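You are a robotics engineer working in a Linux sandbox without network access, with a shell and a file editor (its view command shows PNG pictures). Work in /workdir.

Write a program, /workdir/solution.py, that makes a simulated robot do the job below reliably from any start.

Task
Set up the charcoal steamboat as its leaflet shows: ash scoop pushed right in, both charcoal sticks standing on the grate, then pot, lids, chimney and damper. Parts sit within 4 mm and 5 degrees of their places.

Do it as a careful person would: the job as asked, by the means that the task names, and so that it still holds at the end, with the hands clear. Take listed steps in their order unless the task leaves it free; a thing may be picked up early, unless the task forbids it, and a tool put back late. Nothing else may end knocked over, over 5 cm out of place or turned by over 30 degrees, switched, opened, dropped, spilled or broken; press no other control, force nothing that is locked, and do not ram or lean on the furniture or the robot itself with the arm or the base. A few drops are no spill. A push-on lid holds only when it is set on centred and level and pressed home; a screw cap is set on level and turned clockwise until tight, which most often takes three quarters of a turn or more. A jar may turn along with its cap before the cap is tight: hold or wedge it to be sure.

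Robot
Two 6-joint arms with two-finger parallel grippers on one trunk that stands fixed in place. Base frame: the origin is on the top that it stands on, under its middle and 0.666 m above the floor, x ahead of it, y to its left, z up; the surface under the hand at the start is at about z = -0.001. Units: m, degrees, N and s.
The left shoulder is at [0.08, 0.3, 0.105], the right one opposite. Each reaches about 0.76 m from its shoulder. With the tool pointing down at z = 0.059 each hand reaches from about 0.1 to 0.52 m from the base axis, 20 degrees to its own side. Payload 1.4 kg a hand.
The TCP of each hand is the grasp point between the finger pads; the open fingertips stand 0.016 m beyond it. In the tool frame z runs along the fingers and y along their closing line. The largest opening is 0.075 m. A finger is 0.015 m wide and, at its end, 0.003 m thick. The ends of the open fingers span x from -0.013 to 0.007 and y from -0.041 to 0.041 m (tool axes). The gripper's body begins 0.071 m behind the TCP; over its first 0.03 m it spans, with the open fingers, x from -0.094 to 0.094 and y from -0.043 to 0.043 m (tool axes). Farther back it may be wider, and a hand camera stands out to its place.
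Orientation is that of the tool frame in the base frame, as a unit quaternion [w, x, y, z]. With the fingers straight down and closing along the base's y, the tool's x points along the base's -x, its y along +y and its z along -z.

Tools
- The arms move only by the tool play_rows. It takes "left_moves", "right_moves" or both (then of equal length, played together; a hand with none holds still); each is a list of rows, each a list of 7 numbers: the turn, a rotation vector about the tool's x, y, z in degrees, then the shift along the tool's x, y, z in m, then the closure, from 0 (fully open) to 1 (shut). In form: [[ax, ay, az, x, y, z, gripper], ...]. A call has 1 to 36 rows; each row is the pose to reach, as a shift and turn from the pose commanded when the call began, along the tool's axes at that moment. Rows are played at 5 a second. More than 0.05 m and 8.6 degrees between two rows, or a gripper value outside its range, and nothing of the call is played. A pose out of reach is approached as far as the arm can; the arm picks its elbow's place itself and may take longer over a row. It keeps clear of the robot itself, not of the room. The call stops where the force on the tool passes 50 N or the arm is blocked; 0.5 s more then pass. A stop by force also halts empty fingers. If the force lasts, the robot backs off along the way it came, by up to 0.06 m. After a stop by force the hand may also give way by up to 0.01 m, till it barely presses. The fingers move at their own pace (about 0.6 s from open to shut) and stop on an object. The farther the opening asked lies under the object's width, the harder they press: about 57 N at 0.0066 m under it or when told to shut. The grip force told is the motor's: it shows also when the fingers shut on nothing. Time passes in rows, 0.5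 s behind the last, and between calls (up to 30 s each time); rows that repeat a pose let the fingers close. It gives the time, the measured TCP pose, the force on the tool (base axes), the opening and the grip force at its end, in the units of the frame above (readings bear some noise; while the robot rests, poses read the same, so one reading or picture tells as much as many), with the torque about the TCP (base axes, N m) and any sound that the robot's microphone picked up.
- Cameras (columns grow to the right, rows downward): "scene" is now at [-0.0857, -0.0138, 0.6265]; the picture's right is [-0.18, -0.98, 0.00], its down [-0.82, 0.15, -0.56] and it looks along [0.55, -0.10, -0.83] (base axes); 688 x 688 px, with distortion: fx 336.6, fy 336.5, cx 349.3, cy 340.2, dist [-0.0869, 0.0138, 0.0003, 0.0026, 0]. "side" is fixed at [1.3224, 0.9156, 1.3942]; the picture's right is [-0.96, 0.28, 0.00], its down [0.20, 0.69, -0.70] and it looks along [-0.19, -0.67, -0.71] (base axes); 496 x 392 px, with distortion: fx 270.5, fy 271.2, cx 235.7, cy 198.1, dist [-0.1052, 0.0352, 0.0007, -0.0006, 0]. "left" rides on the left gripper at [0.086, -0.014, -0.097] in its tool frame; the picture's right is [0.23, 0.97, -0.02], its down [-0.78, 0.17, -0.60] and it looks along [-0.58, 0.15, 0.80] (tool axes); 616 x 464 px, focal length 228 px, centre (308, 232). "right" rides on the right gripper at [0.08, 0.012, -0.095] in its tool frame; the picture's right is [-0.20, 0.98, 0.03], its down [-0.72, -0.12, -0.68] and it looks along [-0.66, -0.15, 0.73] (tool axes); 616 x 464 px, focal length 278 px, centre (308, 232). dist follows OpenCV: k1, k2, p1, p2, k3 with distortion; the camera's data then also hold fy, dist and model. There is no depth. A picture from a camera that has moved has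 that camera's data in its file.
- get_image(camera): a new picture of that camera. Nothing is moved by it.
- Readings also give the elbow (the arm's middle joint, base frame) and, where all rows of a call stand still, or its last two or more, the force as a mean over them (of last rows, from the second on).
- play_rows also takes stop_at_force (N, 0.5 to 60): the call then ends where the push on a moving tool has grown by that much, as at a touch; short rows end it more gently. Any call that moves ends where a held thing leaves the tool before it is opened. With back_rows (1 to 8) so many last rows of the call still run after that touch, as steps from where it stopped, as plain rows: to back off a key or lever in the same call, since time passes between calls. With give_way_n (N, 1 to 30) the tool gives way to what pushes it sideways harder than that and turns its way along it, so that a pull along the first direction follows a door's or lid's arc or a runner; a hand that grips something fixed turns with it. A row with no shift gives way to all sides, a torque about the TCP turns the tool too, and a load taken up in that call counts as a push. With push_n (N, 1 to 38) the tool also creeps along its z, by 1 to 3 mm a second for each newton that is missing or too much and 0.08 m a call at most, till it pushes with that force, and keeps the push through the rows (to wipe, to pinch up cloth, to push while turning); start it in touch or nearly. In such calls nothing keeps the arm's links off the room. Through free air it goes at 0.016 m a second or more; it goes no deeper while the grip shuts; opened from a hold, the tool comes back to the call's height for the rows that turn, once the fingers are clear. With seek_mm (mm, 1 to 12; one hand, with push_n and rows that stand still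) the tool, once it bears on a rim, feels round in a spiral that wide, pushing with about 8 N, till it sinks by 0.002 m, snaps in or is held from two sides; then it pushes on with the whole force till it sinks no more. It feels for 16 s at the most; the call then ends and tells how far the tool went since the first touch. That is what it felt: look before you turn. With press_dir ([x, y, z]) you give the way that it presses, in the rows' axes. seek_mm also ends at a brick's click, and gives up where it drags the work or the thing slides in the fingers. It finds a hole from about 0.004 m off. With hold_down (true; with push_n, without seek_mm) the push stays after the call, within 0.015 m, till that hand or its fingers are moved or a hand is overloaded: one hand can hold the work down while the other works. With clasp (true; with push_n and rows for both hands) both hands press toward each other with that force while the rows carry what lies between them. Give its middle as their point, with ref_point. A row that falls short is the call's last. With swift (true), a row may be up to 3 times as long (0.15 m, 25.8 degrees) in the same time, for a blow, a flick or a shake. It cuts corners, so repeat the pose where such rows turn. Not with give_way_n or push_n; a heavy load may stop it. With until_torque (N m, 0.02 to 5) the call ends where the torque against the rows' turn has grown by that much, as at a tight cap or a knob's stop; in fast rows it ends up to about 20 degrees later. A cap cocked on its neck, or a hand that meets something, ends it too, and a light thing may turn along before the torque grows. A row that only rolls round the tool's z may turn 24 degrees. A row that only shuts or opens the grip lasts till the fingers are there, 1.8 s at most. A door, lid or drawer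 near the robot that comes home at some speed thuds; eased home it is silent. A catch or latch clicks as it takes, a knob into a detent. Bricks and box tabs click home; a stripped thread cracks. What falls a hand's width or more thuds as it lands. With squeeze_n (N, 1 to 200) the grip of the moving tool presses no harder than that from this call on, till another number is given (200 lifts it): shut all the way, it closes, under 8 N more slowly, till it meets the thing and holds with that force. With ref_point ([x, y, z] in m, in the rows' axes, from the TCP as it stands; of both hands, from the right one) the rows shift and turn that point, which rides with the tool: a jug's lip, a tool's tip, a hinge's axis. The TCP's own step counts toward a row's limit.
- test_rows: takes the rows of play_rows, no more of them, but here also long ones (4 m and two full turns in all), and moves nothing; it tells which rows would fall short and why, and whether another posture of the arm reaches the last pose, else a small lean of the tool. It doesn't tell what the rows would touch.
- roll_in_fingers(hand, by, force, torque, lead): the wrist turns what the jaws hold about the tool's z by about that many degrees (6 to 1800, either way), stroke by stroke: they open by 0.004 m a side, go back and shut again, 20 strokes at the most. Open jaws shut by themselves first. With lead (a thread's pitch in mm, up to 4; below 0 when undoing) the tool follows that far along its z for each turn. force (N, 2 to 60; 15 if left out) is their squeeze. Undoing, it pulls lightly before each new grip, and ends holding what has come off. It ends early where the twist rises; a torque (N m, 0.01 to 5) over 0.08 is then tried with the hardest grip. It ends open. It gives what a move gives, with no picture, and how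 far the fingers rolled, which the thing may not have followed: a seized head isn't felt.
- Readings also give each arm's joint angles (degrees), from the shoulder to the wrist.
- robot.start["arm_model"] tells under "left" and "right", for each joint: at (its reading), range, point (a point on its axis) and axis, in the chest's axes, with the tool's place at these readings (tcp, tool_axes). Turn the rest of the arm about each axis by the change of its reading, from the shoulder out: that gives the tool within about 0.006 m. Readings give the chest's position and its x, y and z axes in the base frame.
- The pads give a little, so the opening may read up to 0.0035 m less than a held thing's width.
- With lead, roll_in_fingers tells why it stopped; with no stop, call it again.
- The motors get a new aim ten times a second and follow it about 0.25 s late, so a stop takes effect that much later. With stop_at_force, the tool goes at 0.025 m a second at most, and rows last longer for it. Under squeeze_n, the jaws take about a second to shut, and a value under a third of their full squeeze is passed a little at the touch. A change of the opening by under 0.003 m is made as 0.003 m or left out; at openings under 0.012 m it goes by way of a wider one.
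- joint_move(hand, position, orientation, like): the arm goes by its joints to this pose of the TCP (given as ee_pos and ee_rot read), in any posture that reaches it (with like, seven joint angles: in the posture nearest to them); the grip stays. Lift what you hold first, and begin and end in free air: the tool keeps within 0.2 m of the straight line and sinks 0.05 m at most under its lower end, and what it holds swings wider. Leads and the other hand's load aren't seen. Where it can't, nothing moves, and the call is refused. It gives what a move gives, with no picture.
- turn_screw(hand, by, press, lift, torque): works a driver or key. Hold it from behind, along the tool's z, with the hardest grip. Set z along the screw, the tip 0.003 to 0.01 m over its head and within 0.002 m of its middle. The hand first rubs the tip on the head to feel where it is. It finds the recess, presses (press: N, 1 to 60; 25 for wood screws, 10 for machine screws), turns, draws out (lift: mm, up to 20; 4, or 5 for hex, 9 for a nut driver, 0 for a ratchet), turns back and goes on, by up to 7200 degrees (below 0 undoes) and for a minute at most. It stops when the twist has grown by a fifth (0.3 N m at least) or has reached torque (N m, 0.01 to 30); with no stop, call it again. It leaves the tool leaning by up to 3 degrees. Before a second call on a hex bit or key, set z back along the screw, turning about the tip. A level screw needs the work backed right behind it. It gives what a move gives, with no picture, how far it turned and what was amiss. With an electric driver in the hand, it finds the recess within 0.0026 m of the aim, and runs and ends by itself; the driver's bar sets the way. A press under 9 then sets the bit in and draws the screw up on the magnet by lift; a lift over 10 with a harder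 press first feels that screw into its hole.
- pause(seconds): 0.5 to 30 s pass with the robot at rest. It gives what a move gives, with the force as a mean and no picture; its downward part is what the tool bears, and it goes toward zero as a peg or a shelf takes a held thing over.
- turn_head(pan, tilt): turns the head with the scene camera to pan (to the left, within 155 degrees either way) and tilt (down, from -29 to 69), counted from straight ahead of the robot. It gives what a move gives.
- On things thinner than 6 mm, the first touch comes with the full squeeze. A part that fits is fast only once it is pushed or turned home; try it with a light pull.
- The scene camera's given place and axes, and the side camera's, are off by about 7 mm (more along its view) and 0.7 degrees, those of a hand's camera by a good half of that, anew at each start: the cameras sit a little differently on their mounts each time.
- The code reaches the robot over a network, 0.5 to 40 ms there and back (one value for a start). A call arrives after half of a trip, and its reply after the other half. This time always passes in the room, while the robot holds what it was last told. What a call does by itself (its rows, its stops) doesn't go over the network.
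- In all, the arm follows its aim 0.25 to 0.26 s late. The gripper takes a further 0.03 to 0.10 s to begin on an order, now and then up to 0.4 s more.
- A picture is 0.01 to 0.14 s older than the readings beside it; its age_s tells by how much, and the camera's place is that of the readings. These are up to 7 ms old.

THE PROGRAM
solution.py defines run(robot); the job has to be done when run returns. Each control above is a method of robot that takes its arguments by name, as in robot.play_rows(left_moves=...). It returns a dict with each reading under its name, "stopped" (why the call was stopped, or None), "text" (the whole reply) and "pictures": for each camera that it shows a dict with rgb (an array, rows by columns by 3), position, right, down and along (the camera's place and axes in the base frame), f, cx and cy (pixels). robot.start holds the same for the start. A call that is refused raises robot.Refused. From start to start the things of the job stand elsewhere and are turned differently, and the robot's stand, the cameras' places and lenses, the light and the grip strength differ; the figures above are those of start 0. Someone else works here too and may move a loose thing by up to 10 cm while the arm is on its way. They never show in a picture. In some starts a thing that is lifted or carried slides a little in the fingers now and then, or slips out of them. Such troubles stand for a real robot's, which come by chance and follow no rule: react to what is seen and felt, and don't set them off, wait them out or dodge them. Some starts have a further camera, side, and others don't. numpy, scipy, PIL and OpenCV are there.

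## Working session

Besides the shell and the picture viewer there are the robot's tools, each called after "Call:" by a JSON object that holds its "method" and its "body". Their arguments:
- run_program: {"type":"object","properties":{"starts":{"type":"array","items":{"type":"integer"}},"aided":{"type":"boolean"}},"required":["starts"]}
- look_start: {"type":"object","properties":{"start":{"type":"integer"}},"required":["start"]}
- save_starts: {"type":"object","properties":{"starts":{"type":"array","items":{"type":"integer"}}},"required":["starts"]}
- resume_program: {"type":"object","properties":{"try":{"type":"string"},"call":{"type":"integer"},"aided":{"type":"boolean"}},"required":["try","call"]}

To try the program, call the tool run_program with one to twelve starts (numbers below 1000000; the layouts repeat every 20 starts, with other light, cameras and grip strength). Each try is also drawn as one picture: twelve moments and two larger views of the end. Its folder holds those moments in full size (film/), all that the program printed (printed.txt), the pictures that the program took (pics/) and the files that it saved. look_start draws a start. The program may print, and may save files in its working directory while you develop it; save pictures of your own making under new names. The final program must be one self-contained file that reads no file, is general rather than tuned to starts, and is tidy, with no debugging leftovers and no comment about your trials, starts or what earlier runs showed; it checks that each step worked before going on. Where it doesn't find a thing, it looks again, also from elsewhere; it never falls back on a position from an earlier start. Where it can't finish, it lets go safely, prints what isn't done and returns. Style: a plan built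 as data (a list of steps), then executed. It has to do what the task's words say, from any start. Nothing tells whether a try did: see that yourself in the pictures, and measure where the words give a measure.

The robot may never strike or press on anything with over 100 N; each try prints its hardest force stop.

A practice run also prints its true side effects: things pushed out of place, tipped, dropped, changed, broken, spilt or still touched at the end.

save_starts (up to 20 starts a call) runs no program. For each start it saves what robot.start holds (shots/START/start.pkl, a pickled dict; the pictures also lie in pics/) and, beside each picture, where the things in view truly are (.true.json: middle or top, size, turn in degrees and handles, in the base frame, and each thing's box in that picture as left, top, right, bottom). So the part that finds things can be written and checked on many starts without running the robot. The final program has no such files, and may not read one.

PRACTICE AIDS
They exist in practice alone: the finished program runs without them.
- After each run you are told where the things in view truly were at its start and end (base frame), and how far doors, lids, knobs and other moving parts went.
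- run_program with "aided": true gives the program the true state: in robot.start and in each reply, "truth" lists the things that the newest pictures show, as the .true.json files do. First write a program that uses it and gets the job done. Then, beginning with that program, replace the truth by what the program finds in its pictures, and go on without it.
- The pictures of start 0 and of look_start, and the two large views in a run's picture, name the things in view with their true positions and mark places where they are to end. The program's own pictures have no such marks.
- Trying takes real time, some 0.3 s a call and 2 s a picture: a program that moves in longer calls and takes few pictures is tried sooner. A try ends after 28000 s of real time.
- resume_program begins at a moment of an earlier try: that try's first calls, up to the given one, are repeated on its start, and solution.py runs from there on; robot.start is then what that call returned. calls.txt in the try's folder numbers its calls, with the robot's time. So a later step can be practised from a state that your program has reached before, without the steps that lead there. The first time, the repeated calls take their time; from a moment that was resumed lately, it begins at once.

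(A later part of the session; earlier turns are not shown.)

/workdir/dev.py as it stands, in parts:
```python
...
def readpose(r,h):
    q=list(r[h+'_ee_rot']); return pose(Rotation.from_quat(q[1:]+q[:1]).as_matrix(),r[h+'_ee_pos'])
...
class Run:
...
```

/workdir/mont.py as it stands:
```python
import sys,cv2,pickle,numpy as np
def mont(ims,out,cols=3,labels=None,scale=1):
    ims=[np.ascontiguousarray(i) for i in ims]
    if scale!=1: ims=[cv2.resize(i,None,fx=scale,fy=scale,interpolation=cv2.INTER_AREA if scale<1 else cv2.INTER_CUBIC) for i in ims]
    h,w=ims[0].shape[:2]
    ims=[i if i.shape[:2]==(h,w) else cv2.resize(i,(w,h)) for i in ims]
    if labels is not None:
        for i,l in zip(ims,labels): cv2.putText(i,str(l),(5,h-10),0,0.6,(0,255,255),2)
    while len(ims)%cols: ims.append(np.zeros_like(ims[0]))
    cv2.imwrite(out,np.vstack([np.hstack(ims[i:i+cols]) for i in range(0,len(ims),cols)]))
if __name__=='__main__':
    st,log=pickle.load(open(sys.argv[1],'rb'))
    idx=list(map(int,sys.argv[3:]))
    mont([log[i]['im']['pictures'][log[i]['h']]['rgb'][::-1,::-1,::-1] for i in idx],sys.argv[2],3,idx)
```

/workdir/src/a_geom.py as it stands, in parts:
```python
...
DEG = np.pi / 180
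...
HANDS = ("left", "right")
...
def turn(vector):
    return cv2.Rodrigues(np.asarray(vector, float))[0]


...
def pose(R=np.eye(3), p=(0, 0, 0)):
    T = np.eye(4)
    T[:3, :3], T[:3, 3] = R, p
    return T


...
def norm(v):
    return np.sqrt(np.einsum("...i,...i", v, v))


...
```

View /workdir/v/a.png

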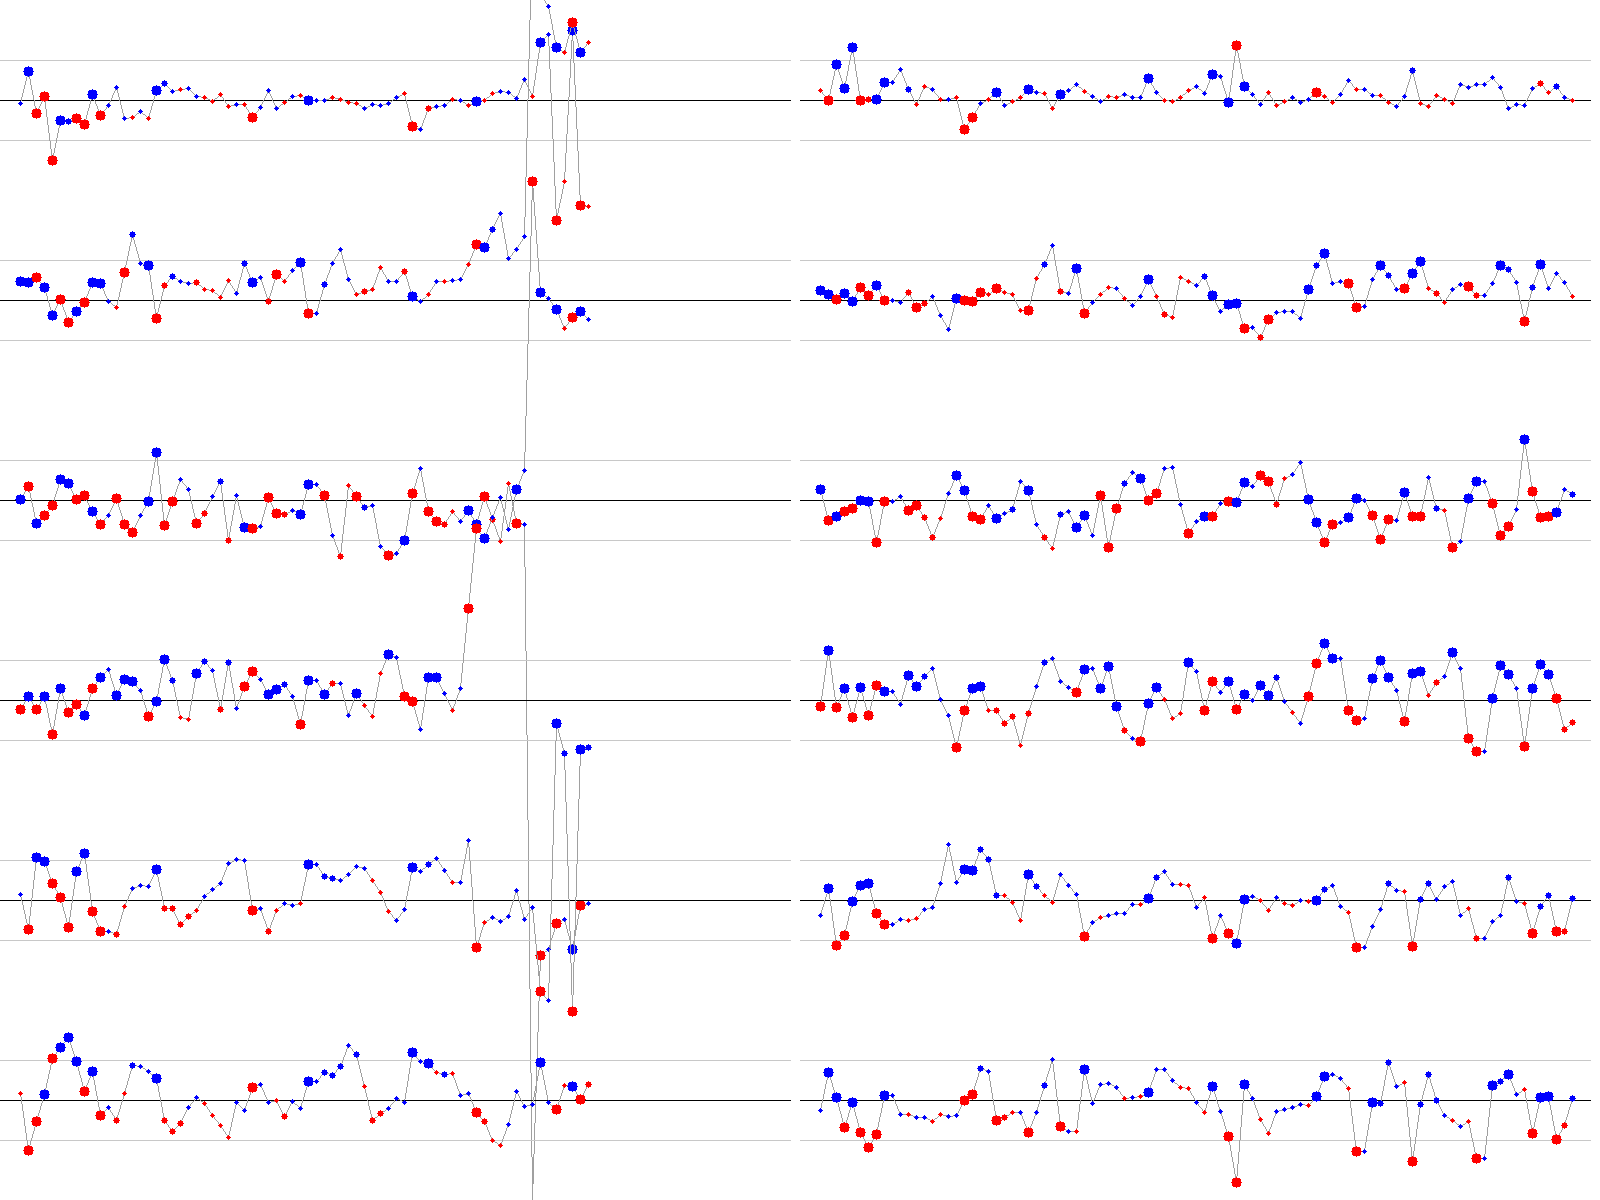

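```bash
cd /workdir && cat > t11.py <<'EOF'
from dev import *
np.set_printoptions(precision=1)
R=Run(20)
for hi,h in enumerate(HANDS):
    C=readpose(R.start,h); M=R.snaps[0][2]; E=[]
    for i,(n,k,r) in enumerate(R.log):
        if n=='play_rows' and h+'_moves' in k:
            m=np.array(k[h+'_moves'][-1]); C0=C; C=C@pose(turn(m[:3]*DEG),m[3:6]); e=(readpose(r,h)-C)[:3,3]*1e3
            later=next((x[2] for x in R.log[i+1:] if x[0]=='play_rows'),None)
            if h=='left' and 205<i<246 or h=='right' and 83<i<112: print(h[0],i,len(k[h+'_moves']),(C-C0)[:3,3]*1e3,'err',e,r[h+'_ft_force'],r['text'][:150] if r['text']!='taken' else '')
            if i<214 or h=='right': E.append(np.r_[e,norm(m[3:6])*1e3])
    E=np.array(E); s=E[1:,3]<6; print(E[:,:3].std(0),E[:,:3].mean(0),[round(np.corrcoef(E[1:,j][s],E[:-1,j][s])[0,1],2) for j in range(3)],[round(np.corrcoef(E[1:,j][~s],E[:-1,j][~s])[0,1],2) for j in range(3)])
EOF
python t11.py
```

```text
l 206 11 [117.9 222.8  12.4] err [-1.1 -1.1 -0.9] [2.9, -0.5, 1.0] clock: 263.5
left_ee_pos: [0.4276, 0.1337, 0.142]
left_ee_rot: [0.187, 0.562, 0.793, -0.143]
left_ft_force: [2.9, -0.5, 1.0]
left_moment: [0.02, 0.03,
l 208 3 [0. 0. 0.] err [-0.9 -1.5 -1.8] [3.1, -1.0, 1.8] clock: 265.2
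left_ee_pos: [0.4278, 0.1333, 0.1411]
left_ee_rot: [0.188, 0.563, 0.792, -0.143]
left_ft_force: [3.1, -1.0, 1.8]
left_mean force: [4.24, 
l 209 4 [ 2.5  1.3 -8. ] err [-0.7  0.6 -0.2] [3.1, -1.5, 0.9] clock: 266.5
left_ee_pos: [0.4306, 0.1367, 0.1347]
left_ee_rot: [0.189, 0.567, 0.789, -0.145]
left_ft_force: [3.1, -1.5, 0.9]
left_moment: [0.05, 0.03
l 210 7 [ -0.3  -2.4 -27.7] err [ 0.1  0.8 -0.6] [0.7, 0.0, 1.7] clock: 268.6
left_ee_pos: [0.431, 0.1345, 0.1065]
left_ee_rot: [0.19, 0.569, 0.787, -0.145]
left_ft_force: [0.7, 0.0, 1.7]
left_moment: [0.02, 0.04, -
l 212 4 [-0.3 -1.  -3.7] err [ 0.9  0.1 -0.2] [1.1, 0.5, 0.6] clock: 270.3
left_ee_pos: [0.4315, 0.1328, 0.1032]
left_ee_rot: [0.191, 0.576, 0.781, -0.148]
left_ft_force: [1.1, 0.5, 0.6]
left_moment: [0.02, 0.03,
l 213 4 [-1.4  0.8 -0.6] err [ 1.2  0.2 -0.9] [3.6, 0.2, 1.5] clock: 271.6
left_ee_pos: [0.4303, 0.1337, 0.1019]
left_ee_rot: [0.189, 0.575, 0.782, -0.149]
left_ft_force: [3.6, 0.2, 1.5]
left_moment: [0.01, 0.03,
l 214 3 [0. 0. 0.] err [ 0.8  0.4 -0.6] [1.2, 1.7, 0.3] clock: 272.9
left_ee_pos: [0.4299, 0.1339, 0.1022]
left_ee_rot: [0.188, 0.577, 0.781, -0.149]
left_ft_force: [1.2, 1.7, 0.3]
left_mean force: [0.21, 0
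l 215 9 [ 0.3  0.5 40. ] err [-3.1  2.9 -3.5] [-4.2, 1.7, -7.2] clock: 275.3
left_ee_pos: [0.4263, 0.1369, 0.1393]
left_ee_rot: [0.176, 0.576, 0.784, -0.148]
left_ft_force: [-4.2, 1.7, -7.2]
left_moment: [-0.02, 0.
l 217 15 [-117.3 -203.1   66.7] err [-5.1  4.7 -6.4] [-3.5, 7.1, -11.0] clock: 279.4
left_ee_pos: [0.307, -0.0644, 0.2031]
left_ee_rot: [0.221, 0.401, 0.885, -0.084]
left_ft_force: [-3.5, 7.1, -11.0]
left_moment: [-0.06, 0
l 220 9 [  4.8  -3.9 -28. ] err [-4.6  5.9 -7.9] [1.2, -2.6, -3.9] clock: 282.4
left_ee_pos: [0.3123, -0.0671, 0.1736]
left_ee_rot: [0.226, 0.394, 0.887, -0.084]
left_ft_force: [1.2, -2.6, -3.9]
left_moment: [0.04, 0.
l 223 4 [-0.4  1.1  2.3] err [-3.8  6.4 -8.4] [-2.7, 3.2, -8.3] clock: 284.3
left_ee_pos: [0.3127, -0.0655, 0.1754]
left_ee_rot: [0.227, 0.392, 0.887, -0.085]
left_ft_force: [-2.7, 3.2, -8.3]
left_moment: [0.02, 0.
l 226 4 [-1.2 -0.6  0.2] err [-3.6  6.4 -8.6] [-2.4, 2.7, -8.9] clock: 286.2
left_ee_pos: [0.3117, -0.0661, 0.1754]
left_ee_rot: [0.226, 0.393, 0.887, -0.086]
left_ft_force: [-2.4, 2.7, -8.9]
left_moment: [0.02, -0
l 229 4 [-0.8 -0.6  0.2] err [-4.3  7.3 -8. ] [3.3, -4.2, -3.0] clock: 288.1
left_ee_pos: [0.3102, -0.0658, 0.1762]
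left_ee_rot: [0.228, 0.392, 0.887, -0.089]
left_ft_force: [3.3, -4.2, -3.0]
left_moment: [0.08, 0.
l 232 6 [  0.3  -1.7 -14. ] err [-4.5  7.7 -6.6] [1.1, -3.1, -2.4] clock: 290.5
left_ee_pos: [0.3103, -0.0671, 0.1636]
left_ee_rot: [0.227, 0.392, 0.887, -0.087]
left_ft_force: [1.1, -3.1, -2.4]
left_moment: [0.11, 0.
l 235 3 [0. 0. 0.] err [-4.2  8.9 -8.1] [-0.9, 1.5, -0.4] clock: 292.4
left_ee_pos: [0.3106, -0.0659, 0.1621]
left_ee_rot: [0.223, 0.393, 0.888, -0.087]
left_ft_force: [-0.9, 1.5, -0.4]
left_mean force: [-0.6
l 236 12 [-1.1  2.6 41.3] err [ 2.  -2.8  1. ] [-2.2, 4.7, -3.6] clock: 295.3
left_ee_pos: [0.3158, -0.0751, 0.2125]
left_ee_rot: [0.229, 0.393, 0.886, -0.09]
left_ft_force: [-2.2, 4.7, -3.6]
left_moment: [-0.03, 0.
l 239 12 [-128.3  134.7  -17.7] err [ 0.4 -2.   7.9] [0.0, -1.4, 0.7] clock: 303.5
left_ee_pos: [0.1859, 0.0604, 0.2017]
left_ee_rot: [0.287, 0.681, 0.673, -0.038]
left_ft_force: [0.0, -1.4, 0.7]
left_moment: [-0.01, 0.0
l 240 3 [0. 0. 0.] err [ 0.8 -1.7  8.4] [0.9, -1.3, 2.5] clock: 304.9
left_ee_pos: [0.1863, 0.0607, 0.2022]
left_ee_rot: [0.288, 0.683, 0.67, -0.038]
left_ft_force: [0.9, -1.3, 2.5]
left_mean force: [0.67, -
[0.8 1.  1. ] [ 0.1  0.  -0.6] [np.float64(0.62), np.float64(0.77), np.float64(0.71)] [np.float64(0.3), np.float64(0.12), np.float64(-0.16)]
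r 84 7 [ -0.1   1.2 -23.2] err [0.7 0.6 1.5] [-0.6, -0.1, 1.2] clock: 122.4
left_ee_pos: [0.1463, 0.1497, 0.186]
left_ee_rot: [0.153, 0.921, 0.345, 0.097]
left_ft_force: [0.4, -1.0, 0.4]
left_moment: [0.06, 0.05, 
r 86 4 [-1.5 -1.4 -6.3] err [ 0.7  0.5 -0.5] [2.5, 4.6, -0.5] clock: 123.9
left_ee_pos: [0.1463, 0.1497, 0.186]
left_ee_rot: [0.153, 0.921, 0.345, 0.097]
left_ft_force: [0.6, 0.5, 1.7]
left_moment: [0.03, 0.03, 0
r 87 4 [0.4 0.3 1.8] err [ 0.3  0.6 -1. ] [-0.5, -2.6, -0.9] clock: 125.2
left_ee_pos: [0.1463, 0.1497, 0.186]
left_ee_rot: [0.153, 0.921, 0.345, 0.097]
left_ft_force: [1.0, 0.3, 1.8]
left_moment: [0.03, 0.05, 0
r 88 3 [0. 0. 0.] err [ 0.2  0.5 -1. ] [-0.3, 0.0, 0.9] clock: 126.8
left_ee_pos: [0.1463, 0.1497, 0.186]
left_ee_rot: [0.153, 0.921, 0.345, 0.097]
left_ft_force: [0.4, 0.5, 1.2]
left_mean force: [0.58, 0.1
r 89 9 [ 0.3  0.1 40. ] err [ 0.5  1.  -1.5] [-1.3, -4.1, -3.6] clock: 129.1
left_ee_pos: [0.1463, 0.1497, 0.186]
left_ee_rot: [0.153, 0.921, 0.345, 0.097]
left_ft_force: [0.5, 0.1, 0.9]
left_moment: [0.02, 0.04, 0
r 91 15 [  34.8 -161.8   46.5] err [-0.8  1.3 -1.3] [3.6, 3.9, -0.6] clock: 132.9
left_ee_pos: [0.1463, 0.1497, 0.186]
left_ee_rot: [0.153, 0.921, 0.345, 0.097]
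left_ft_force: [-0.1, -0.4, 1.1]
left_moment: [0.03, 0.01,
r 94 6 [  2.4  -0.6 -19.1] err [-1.4  0.1 -0.7] [1.1, 1.2, -0.3] clock: 135.3
left_ee_pos: [0.1463, 0.1497, 0.186]
left_ee_rot: [0.153, 0.921, 0.345, 0.097]
left_ft_force: [1.2, -0.1, 2.4]
left_moment: [0.03, 0.06, 
r 97 4 [ 0.7  1.  -0.9] err [-1.8 -0.7 -0.8] [-1.0, -1.9, -1.8] clock: 137.1
left_ee_pos: [0.1463, 0.1497, 0.186]
left_ee_rot: [0.153, 0.921, 0.345, 0.097]
left_ft_force: [0.8, 0.4, 0.5]
left_moment: [0.02, 0.05, 0
r 100 4 [-0.  1. -0.] err [-0.8 -0.4 -0.6] [-2.2, -2.8, -3.2] clock: 139.0
left_ee_pos: [0.1463, 0.1497, 0.186]
left_ee_rot: [0.153, 0.921, 0.345, 0.097]
left_ft_force: [0.8, 0.0, 2.0]
left_moment: [0.01, 0.04, -
r 103 4 [-1.5  0.3 -0.1] err [ 0.3  1.1 -1.3] [-1.2, -2.9, -2.5] clock: 140.8
left_ee_pos: [0.1463, 0.1497, 0.186]
left_ee_rot: [0.153, 0.921, 0.345, 0.097]
left_ft_force: [0.0, -0.6, 1.7]
left_moment: [0.03, 0.02, 
r 106 7 [ -1.6  -1.2 -29.9] err [-0.8  0.8  0.6] [0.1, 0.1, -0.3] clock: 143.5
left_ee_pos: [0.1463, 0.1497, 0.186]
left_ee_rot: [0.153, 0.921, 0.345, 0.097]
left_ft_force: [-0.1, -0.6, 1.3]
left_moment: [0.03, 0.05,
r 109 3 [0. 0. 0.] err [-0.7  0.4  0.2] [1.2, 0.9, 0.8] clock: 145.3
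left_ee_pos: [0.1463, 0.1497, 0.186]
left_ee_rot: [0.153, 0.921, 0.345, 0.097]
left_ft_force: [0.5, 0.0, 0.6]
left_mean force: [0.79, 0.0
r 110 10 [ 0.3 -0.3 47.7] err [ 0.6  1.5 -0.7] [-1.2, -1.2, -2.1] clock: 148.2
left_ee_pos: [0.1463, 0.1497, 0.186]
left_ee_rot: [0.153, 0.921, 0.345, 0.097]
left_ft_force: [0.9, 0.3, 1.5]
left_moment: [0.0, 0.06, 0.
[0.7 0.7 1. ] [-0.2  0.3 -0.3] [np.float64(0.75), np.float64(0.7), np.float64(0.7)] [np.float64(0.15), np.float64(0.22), np.float64(0.19)]
```

```bash
cd /workdir && ls && wc -l src/* && cat src/a_geom.py src/b_solids.py src/c_parts.py
```

```text
ba.py
build.py
crop.py
dev.py
ed.py
kfit.py
mock.py
mont.py
off.py
old
pics
runs
shapes0.py
shapes1.py
shots
solution.py
src
start0
sv.py
t1.py
t10.py
t11.py
t2.py
t3.py
t4.py
t5.py
t6.py
t7.py
t8.py
t9.py
tail.py
v
   91 src/a_geom.py
  150 src/b_solids.py
   87 src/c_parts.py
  109 src/d_arm.py
  159 src/e_vision.py
  376 src/f_scene.py
  225 src/g_plan.py
  147 src/h_robot.py
  244 src/i_job.py
 1588 total
import collections
import contextlib
import functools
import heapq
import itertools

import cv2
import numpy as np
from scipy.spatial import ConvexHull, KDTree
from scipy.spatial.transform import Rotation

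MM = 1e-3
DEG = np.pi / 180
X, Y, Z = np.eye(3)
HANDS = ("left", "right")


# ---------------------------------------------------------------- poses

def turn(vector):
    return cv2.Rodrigues(np.asarray(vector, float))[0]


def turn_vector(R):
    return Rotation.from_matrix(R).as_rotvec()


def pose(R=np.eye(3), p=(0, 0, 0)):
    T = np.eye(4)
    T[:3, :3], T[:3, 3] = R, p
    return T


def flat_pose(p, yaw=0.0):
    return pose(turn(Z * yaw), p)


def inverse(T):
    return pose(T[:3, :3].T, -T[:3, :3].T @ T[:3, 3])


def shifted(T, by):
    return pose(p=by) @ T


def nudge(twist):
    return pose(turn(twist[3:]), twist[:3])


def screws(T):
    """Columns: how a small shift along, or turn about, each axis of T moves the world's origin."""
    R = T[:3, :3]
    return np.block([[R, np.cross(T[:3, 3], R.T).T], [np.zeros((3, 3)), R]])


def apply(T, points):
    return np.asarray(points) @ T[:3, :3].T + T[:3, 3]


def norm(v):
    return np.sqrt(np.einsum("...i,...i", v, v))


def unit(v):
    return v / np.maximum(norm(v), 1e-12)[..., None]


def wrap(angle, period=2 * np.pi):
    return (angle + period / 2) % period - period / 2


def heading(v):
    return np.arctan2(v[1], v[0])


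def yaw_of(T):
    return np.arctan2(T[1, 0] - T[0, 1], T[0, 0] + T[1, 1])


def tilt_of(T):
    return np.arccos(np.clip(T[2, 2], -1, 1))


def circle(radius, z, count, at=(0, 0), span=(0, 360)):
    a = (span[0] + (np.arange(count) + 0.5) / count * (span[1] - span[0])) * DEG
    return np.c_[at[0] + radius * np.cos(a), at[1] + radius * np.sin(a), np.full(count, z)]


def corners(xs, ys, zs):
    return np.array(list(itertools.product(xs, ys, zs)), float)


# ---------------------------------------------------------------- solids

ANY, GREEN, BRASS, COPPER, WOOD, BLACK, STEEL = range(7)


class Lathe:
    """Solid of revolution. The profile lists (r, z, material of the next stretch) in mm,
    anticlockwise. With `cut`, only the side y < -cut is kept."""

    def __init__(self, profile, at=(0, 0), cut=None):
        profile = np.array(profile, float)
        self.a = profile[:, :2] * MM
        self.b = np.roll(self.a, -1, 0)
        self.material = profile[:, 2].astype(int)
        self.normal = unit((self.b - self.a)[:, ::-1] * [1, -1])
        self.offset = (self.normal * self.a).sum(1)
        self.at = np.r_[at, 0] * MM
        self.cut = None if cut is None else cut * MM

    def cast(self, eye, rays):
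        """Distance along each ray to the surface, and the material met."""
        o = eye - self.at
        (nr, nz), run = self.normal.T, self.b - self.a
        dx, dy, dz = rays.T[:, :, None]
        u, v = self.offset - nz * o[2], -nz * dz
        qa = nr ** 2 * (dx * dx + dy * dy) - v * v
        qb = nr ** 2 * (o[0] * dx + o[1] * dy) - u * v
        disc = qb * qb - qa * (nr ** 2 * (o[0] ** 2 + o[1] ** 2) - u * u)
        root = np.sqrt(np.maximum(disc, 0)) * (nr != 0)
        t = (np.array([root, -root]) - qb) / np.where(np.abs(qa) < 1e-14, 1e-14, qa)
        y = o[1] + t * dy
        r, z = np.hypot(o[0] + t * dx, y) - self.a[:, 0], o[2] + t * dz - self.a[:, 1]
        along = (r * run[:, 0] + z * run[:, 1]) / (run ** 2).sum(1)
        hit = (t > 0) & (along >= 0) & (along <= 1) & (np.abs(r * nr + z * nz) < 1e-6)
        if self.cut is not None:
            hit &= y < -self.cut
        t = np.where(hit, t, np.inf).min(0)
        return t.min(1), self.material[t.argmin(1)]

    def distance(self, points):
        p = points - self.at
        rz, run = np.c_[norm(p[:, :2]), p[:, 2]][:, None] - self.a, self.b - self.a
        along = np.clip((rz * run).sum(2) / (run ** 2).sum(1), 0, 1)
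        gap = norm(rz - along[..., None] * run).min(1)
        return gap if self.cut is None else np.hypot(gap, np.maximum(p[:, 1] + self.cut, 0))

    def edges(self, eye, step):
        """Rows of point, tangent, outward direction and material along the outlines
        and the changes of material that an eye may see."""
        o = eye - self.at
        before = np.roll(np.arange(len(self.a)), 1)
        counts = np.where(self.a[:, 0] > 0, np.maximum(2 * np.pi * self.a[:, 0] / step, 12), 0).astype(int)
        i = np.repeat(np.arange(len(counts)), counts)
        angle = np.concatenate([np.linspace(0, 2 * np.pi, n, endpoint=False) for n in counts])
        out = np.c_[np.cos(angle), np.sin(angle), 0 * angle]
        local = np.c_[out @ o, np.full(len(i), o[2])]
        n0, n1 = self.normal[before[i]], self.normal[i]
        m0, m1 = self.material[before[i]], self.material[i]
        front0, front1 = ((n * (local - self.a[i])).sum(1) > 0 for n in (n0, n1))
        outline = (front0 != front1) & (n0[:, 0] * n1[:, 1] > n0[:, 1] * n1[:, 0])
        side = np.where(outline[:, None], n0 + n1, self.b[i] - self.a[i])
        rows = [np.c_[out * self.a[i, :1] + Z * self.a[i, 1:], np.cross(Z, out),
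                      out * side[:, :1] + Z * side[:, 1:], np.where(front0, m0, m1)
                      ][outline | (front0 & front1 & (m0 != m1))]]
        for a, b, (nr, nz), offset, material in zip(self.a, self.b, self.normal, self.offset, self.material):
            count = int(np.hypot(*(b - a)) / step + 0.5)
            reach, needed = nr * np.hypot(o[0], o[1]), offset - nz * o[2]
            if count and a[0] + b[0] > 0 and abs(needed) < abs(reach):
                rz = a + (b - a) * (np.arange(count)[:, None] + 0.5) / count
                for angle in heading(o) + np.arccos(needed / reach) * np.array([1, -1]):
                    frame = np.array([[np.cos(angle), np.sin(angle), 0], Z])
                    rest = np.r_[(b - a) @ frame, np.array([nr, nz]) @ frame, material]
                    rows.append(np.c_[rz @ frame, np.tile(rest, (count, 1))])
        rows = np.vstack(rows)
        if self.cut is not None:
            radii = np.arange(self.a[:, 0].min() + step / 2, self.a[:, 0].max() - step / 4, step)
            z = self.a[:, 1].min() if o[1] > -self.cut else self.a[:, 1].max()
            rest = np.tile(np.r_[-self.cut, z, X, Y, self.material[0]], (2 * len(radii), 1))
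            rows = np.vstack([rows[rows[:, 1] < -self.cut], np.c_[np.r_[radii, -radii], rest]])
        rows[:, :3] += self.at
        return rows


class Hull:
    """Convex solid round the given points (mm)."""

    def __init__(self, points, material):
        self.points, self.material = np.array(points, float) * MM, material
        hull = ConvexHull(self.points)
        self.planes = np.unique(hull.equations.round(7), axis=0)
        ends, sides = [], []
        for face, others in enumerate(hull.neighbors):
            for k, other in enumerate(others):
                if face < other and hull.equations[face, :3] @ hull.equations[other, :3] < 0.99999:
                    ends.append(self.points[np.delete(hull.simplices[face], k)])
                    sides.append(hull.equations[[face, other]])
        self.ends, self.sides = np.array(ends), np.array(sides)

    def cast(self, eye, rays):
        slope = rays @ self.planes[:, :3].T
        t = -(self.planes @ np.r_[eye, 1]) / np.where(slope == 0, 1e-12, slope)
        enter, leave = np.where(slope < 0, t, 0).max(1), np.where(slope < 0, np.inf, t).min(1)
        return np.where((enter < leave) & (enter > 0), enter, np.inf), np.full(len(rays), self.material)

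    def distance(self, points):
        return (points @ self.planes[:, :3].T + self.planes[:, 3]).max(1)

    def edges(self, eye, step):
        front, normals = self.sides @ np.r_[eye, 1] > 0, self.sides[..., :3]
        crease = front.all(1) & ((normals[:, 0] * normals[:, 1]).sum(1) < 0.1)
        shown = crease | (front[:, 0] != front[:, 1])
        return along_lines(self.ends[shown], normals[shown].sum(1), self.material, step)


class Marks:
    """Straight creases (pairs of points, mm) that show on a surface but hide nothing."""

    def __init__(self, lines):
        self.ends = np.array(lines, float) * MM

    def cast(self, eye, rays):
        return np.full(len(rays), np.inf), np.full(len(rays), ANY)

    def distance(self, points):
        return np.full(len(points), np.inf)

    def edges(self, eye, step):
        return along_lines(self.ends, np.zeros((len(self.ends), 3)), ANY, step)


def along_lines(ends, outward, material, step):
    run = ends[:, 1] - ends[:, 0]
    counts = (norm(run) / step + 0.5).astype(int)
    i = np.repeat(np.arange(len(counts)), counts)
    part = (np.arange(len(i)) - (np.cumsum(counts) - counts)[i] + 0.5) / counts[i]
    return np.c_[ends[i, 0] + run[i] * part[:, None], run[i], outward[i], np.full(len(i), material)]


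def rod(a, b, radius, material):
    axis = unit(np.subtract(b, a, dtype=float))
    across = unit(np.cross(axis, Z if abs(axis[2]) < 0.9 else X))
    ring = circle(radius, 0, 8) @ np.array([across, np.cross(axis, across), axis])
    return Hull(np.vstack([ring + a, ring + b]), material)



def chamfered_box(half_width, ys, zs, chamfer, material):
    xs, inset = np.array([-half_width, half_width]), np.array([chamfer, -chamfer])
    return Hull(np.vstack([corners(xs, ys + inset, zs), corners(xs + inset, ys, zs)]), material)


# ---------------------------------------------------------------- the parts' shapes (mm, before scaling)

Hold = collections.namedtuple("Hold", "centre width bearings cost", defaults=(range(0, 360, 15), 0))


class Shape:
    """A kind of part: its solids, after how many degrees about z it looks the same (0: round),
    a spot in it and the colour by which it is found, where it can be held,
    other ways in which it can lie, with their periods, and whether it is the same upside down."""

    def __init__(self, solids, period, spot, colour, holds=(), rests=(), reversible=False):
        self.solids, self.period, self.spot, self.colour = solids, period * DEG, np.array(spot) * MM, colour
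        self.holds, self.rests = holds, [(np.eye(4), self.period)] + [(T, again * DEG) for T, again in rests]
        self.reversible = reversible
        self.points = np.unique(np.vstack([solid.edges(eye, 8 * MM)[:, :3] for solid in solids
                                           for eye in (Z, -Z, X, -X)]).round(5), axis=0)
        self.low, self.high = self.points.min(0), self.points.max(0)
        self.middle = (self.low + self.high) / 2
        self.radius = norm(self.points - self.middle).max() + 4 * MM
        self.sparse = self.points[np.unique((self.points * 5 / self.radius).round(), axis=0, return_index=True)[1]]

    def cast(self, eye, rays):
        depth, material = np.full(len(rays), np.inf), np.full(len(rays), ANY)
        near = np.flatnonzero(norm(np.cross(unit(rays), eye - self.middle)) < self.radius)
        for solid in self.solids if len(near) else ():
            t, met = solid.cast(eye, rays[near])
            first = t < depth[near]
            depth[near[first]], material[near[first]] = t[first], met[first]
        return depth, material

    def distance(self, points):
        gap = norm(np.maximum(np.maximum(self.low - points, points - self.high), 0))
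        near = gap < 0.05
        if near.any():
            gap[near] = np.min([solid.distance(points[near]) for solid in self.solids], axis=0)
        return gap


def knob(z, at=(0, 0)):
    outline = (0, 0), (5.5, 0), (5.5, 4), (10.4, 8.7), (10.4, 20.3), (8, 23), (0, 23)
    return Lathe([(r, z + up, WOOD) for r, up in outline], at)


def of(material, *outline):
    return [(r, z, material) for r, z in outline]


BOARD = Shape([Hull(corners((-355, 355), (-160, 160), (-11.3, 0)), GREEN)], 180, (0, 0, 0), GREEN)
STAND = Shape(
    [Lathe(of(BRASS, (0, 0), (82, 0), (84.7, 2), (84.7, 9.1), (82, 11.8), (50.1, 11.8), (50.1, 72.2), (48.2, 74.3),
              (45.3, 74.3), (45.3, 44.7), (34.8, 44.7), (34.8, 38), (45, 38), (45, 11.8), (0, 11.8))),
     Marks([[(x, -45.2, 12), (x, -45.2, 34)] for x in (-21.8, 21.8)]),
     Hull(corners((-23, 23), (22.2, 24.9), (11, 23.3)), BRASS)]
    + [Hull(corners((21.5 * s, 23.3 * s), (-38, 22.2), (11, 19.5)), BRASS) for s in (1, -1)],
    360, (0, 0, 30), BRASS)
SCOOP = Shape(
    [chamfered_box(18.8, (-12.1, 60.4), (0.4, 17.7), 2, STEEL),
     chamfered_box(8.4, (-60.6, -40.4), (1.4, 26), 1.5, WOOD),
     Hull(corners((-3.8, 3.8), (-40.4, -12.1), (7.7, 9.2)), STEEL)],
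    360, (0, -50.5, 16), WOOD, [Hold((0, -50.5, 15), 16.8, (90, 270)), Hold((0, -50.5, 20.5), 20.2, (0, 180), 0.3)])
GRATE = Shape(
    [Lathe(of(BLACK, (0, 0), (42.6, 0), (42.6, 5.5), (5.7, 5.5), (5.7, 46.3), (0, 46.3))),
     Marks([[(-x, s * y, 5.5), (x, s * y, 5.5)]
            for s in (1, -1) for x, y in ((30, 15.1), (30, 19.7), (22, 27.7), (22, 32.3))])],
    180, (0, 0, 5), BLACK, [Hold((0, 0, 29), 11.4)])
STICK = Shape([Hull(np.vstack([circle(14.3, z, 6) for z in (0, 42.8)]), BLACK)], 60, (0, 0, 21.4), BLACK,
              [Hold((0, 0, 28), 24.8, range(30, 360, 60)), Hold((0, 0, 31), 28.6, range(0, 360, 60), 0.8)],
              [(pose(turn(Y * 90 * DEG), (-0.0214, 0, 0.0124)), 180)], reversible=True)
POT = Shape(
    [Lathe(of(COPPER, (0, 8.3), (52, 8.3), (52, 0), (56, 0), (56, 8.3))
           + of(BRASS, (80.2, 8.3), (94.5, 57), (102.9, 61.1), (102.9, 71.1), (100.4, 71.1))
           + of(COPPER, (100.4, 61.9), (91.2, 61.9), (77, 13), (46.8, 13), (46.8, 34.4), (36.6, 58), (43, 59),
                (43, 61.9), (34.8, 61.9))
           + of(BRASS, (22.6, 88), (27.8, 89.5), (27.8, 91.5))
           + of(COPPER, (22.9, 91.5), (22.9, 110), (19.7, 110.4), (19.5, 70), (0, 70)))]
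    + [rod((s * 120.8, y, 45), end, 3.4, BRASS) for s in (1, -1)
       for y, end in ((19.2, (s * 120.8, -19.2, 45)), (19.2, (s * 92, 20.6, 47)), (-19.2, (s * 92, -20.6, 47)))],
    180, (0, 0, 60), COPPER, [Hold((0, 0, 104), 45.8)])
LID = Shape([Lathe(of(COPPER, (37.2, 0), (96.9, 0), (96.9, 3.4), (37.2, 3.4)), cut=0.9), knob(3.4, (0, -63.3))],
            360, (0, -63.3, 3), COPPER, [Hold((0, -63.3, 18), 20.8)])
CHIMNEY = Shape([Lathe(of(BRASS, (24, 0), (26.7, 0), (26.7, 24.9), (21.4, 57.3), (21.4, 70), (22.1, 71.5),
                          (22.1, 73.5), (18.8, 73.5), (18.5, 57), (24, 24)))],
                0, (0, 0, 35), BRASS, [Hold((0, 0, 64), 43.5)])
DAMPER = Shape([Lathe(of(COPPER, (0, 0), (16, 0), (16, 9.7), (23.9, 9.7), (23.9, 11.9), (0, 11.9))), knob(12.2)],
               0, (0, 0, 26), WOOD, [Hold((0, 0, 26.7), 20.8)])
```

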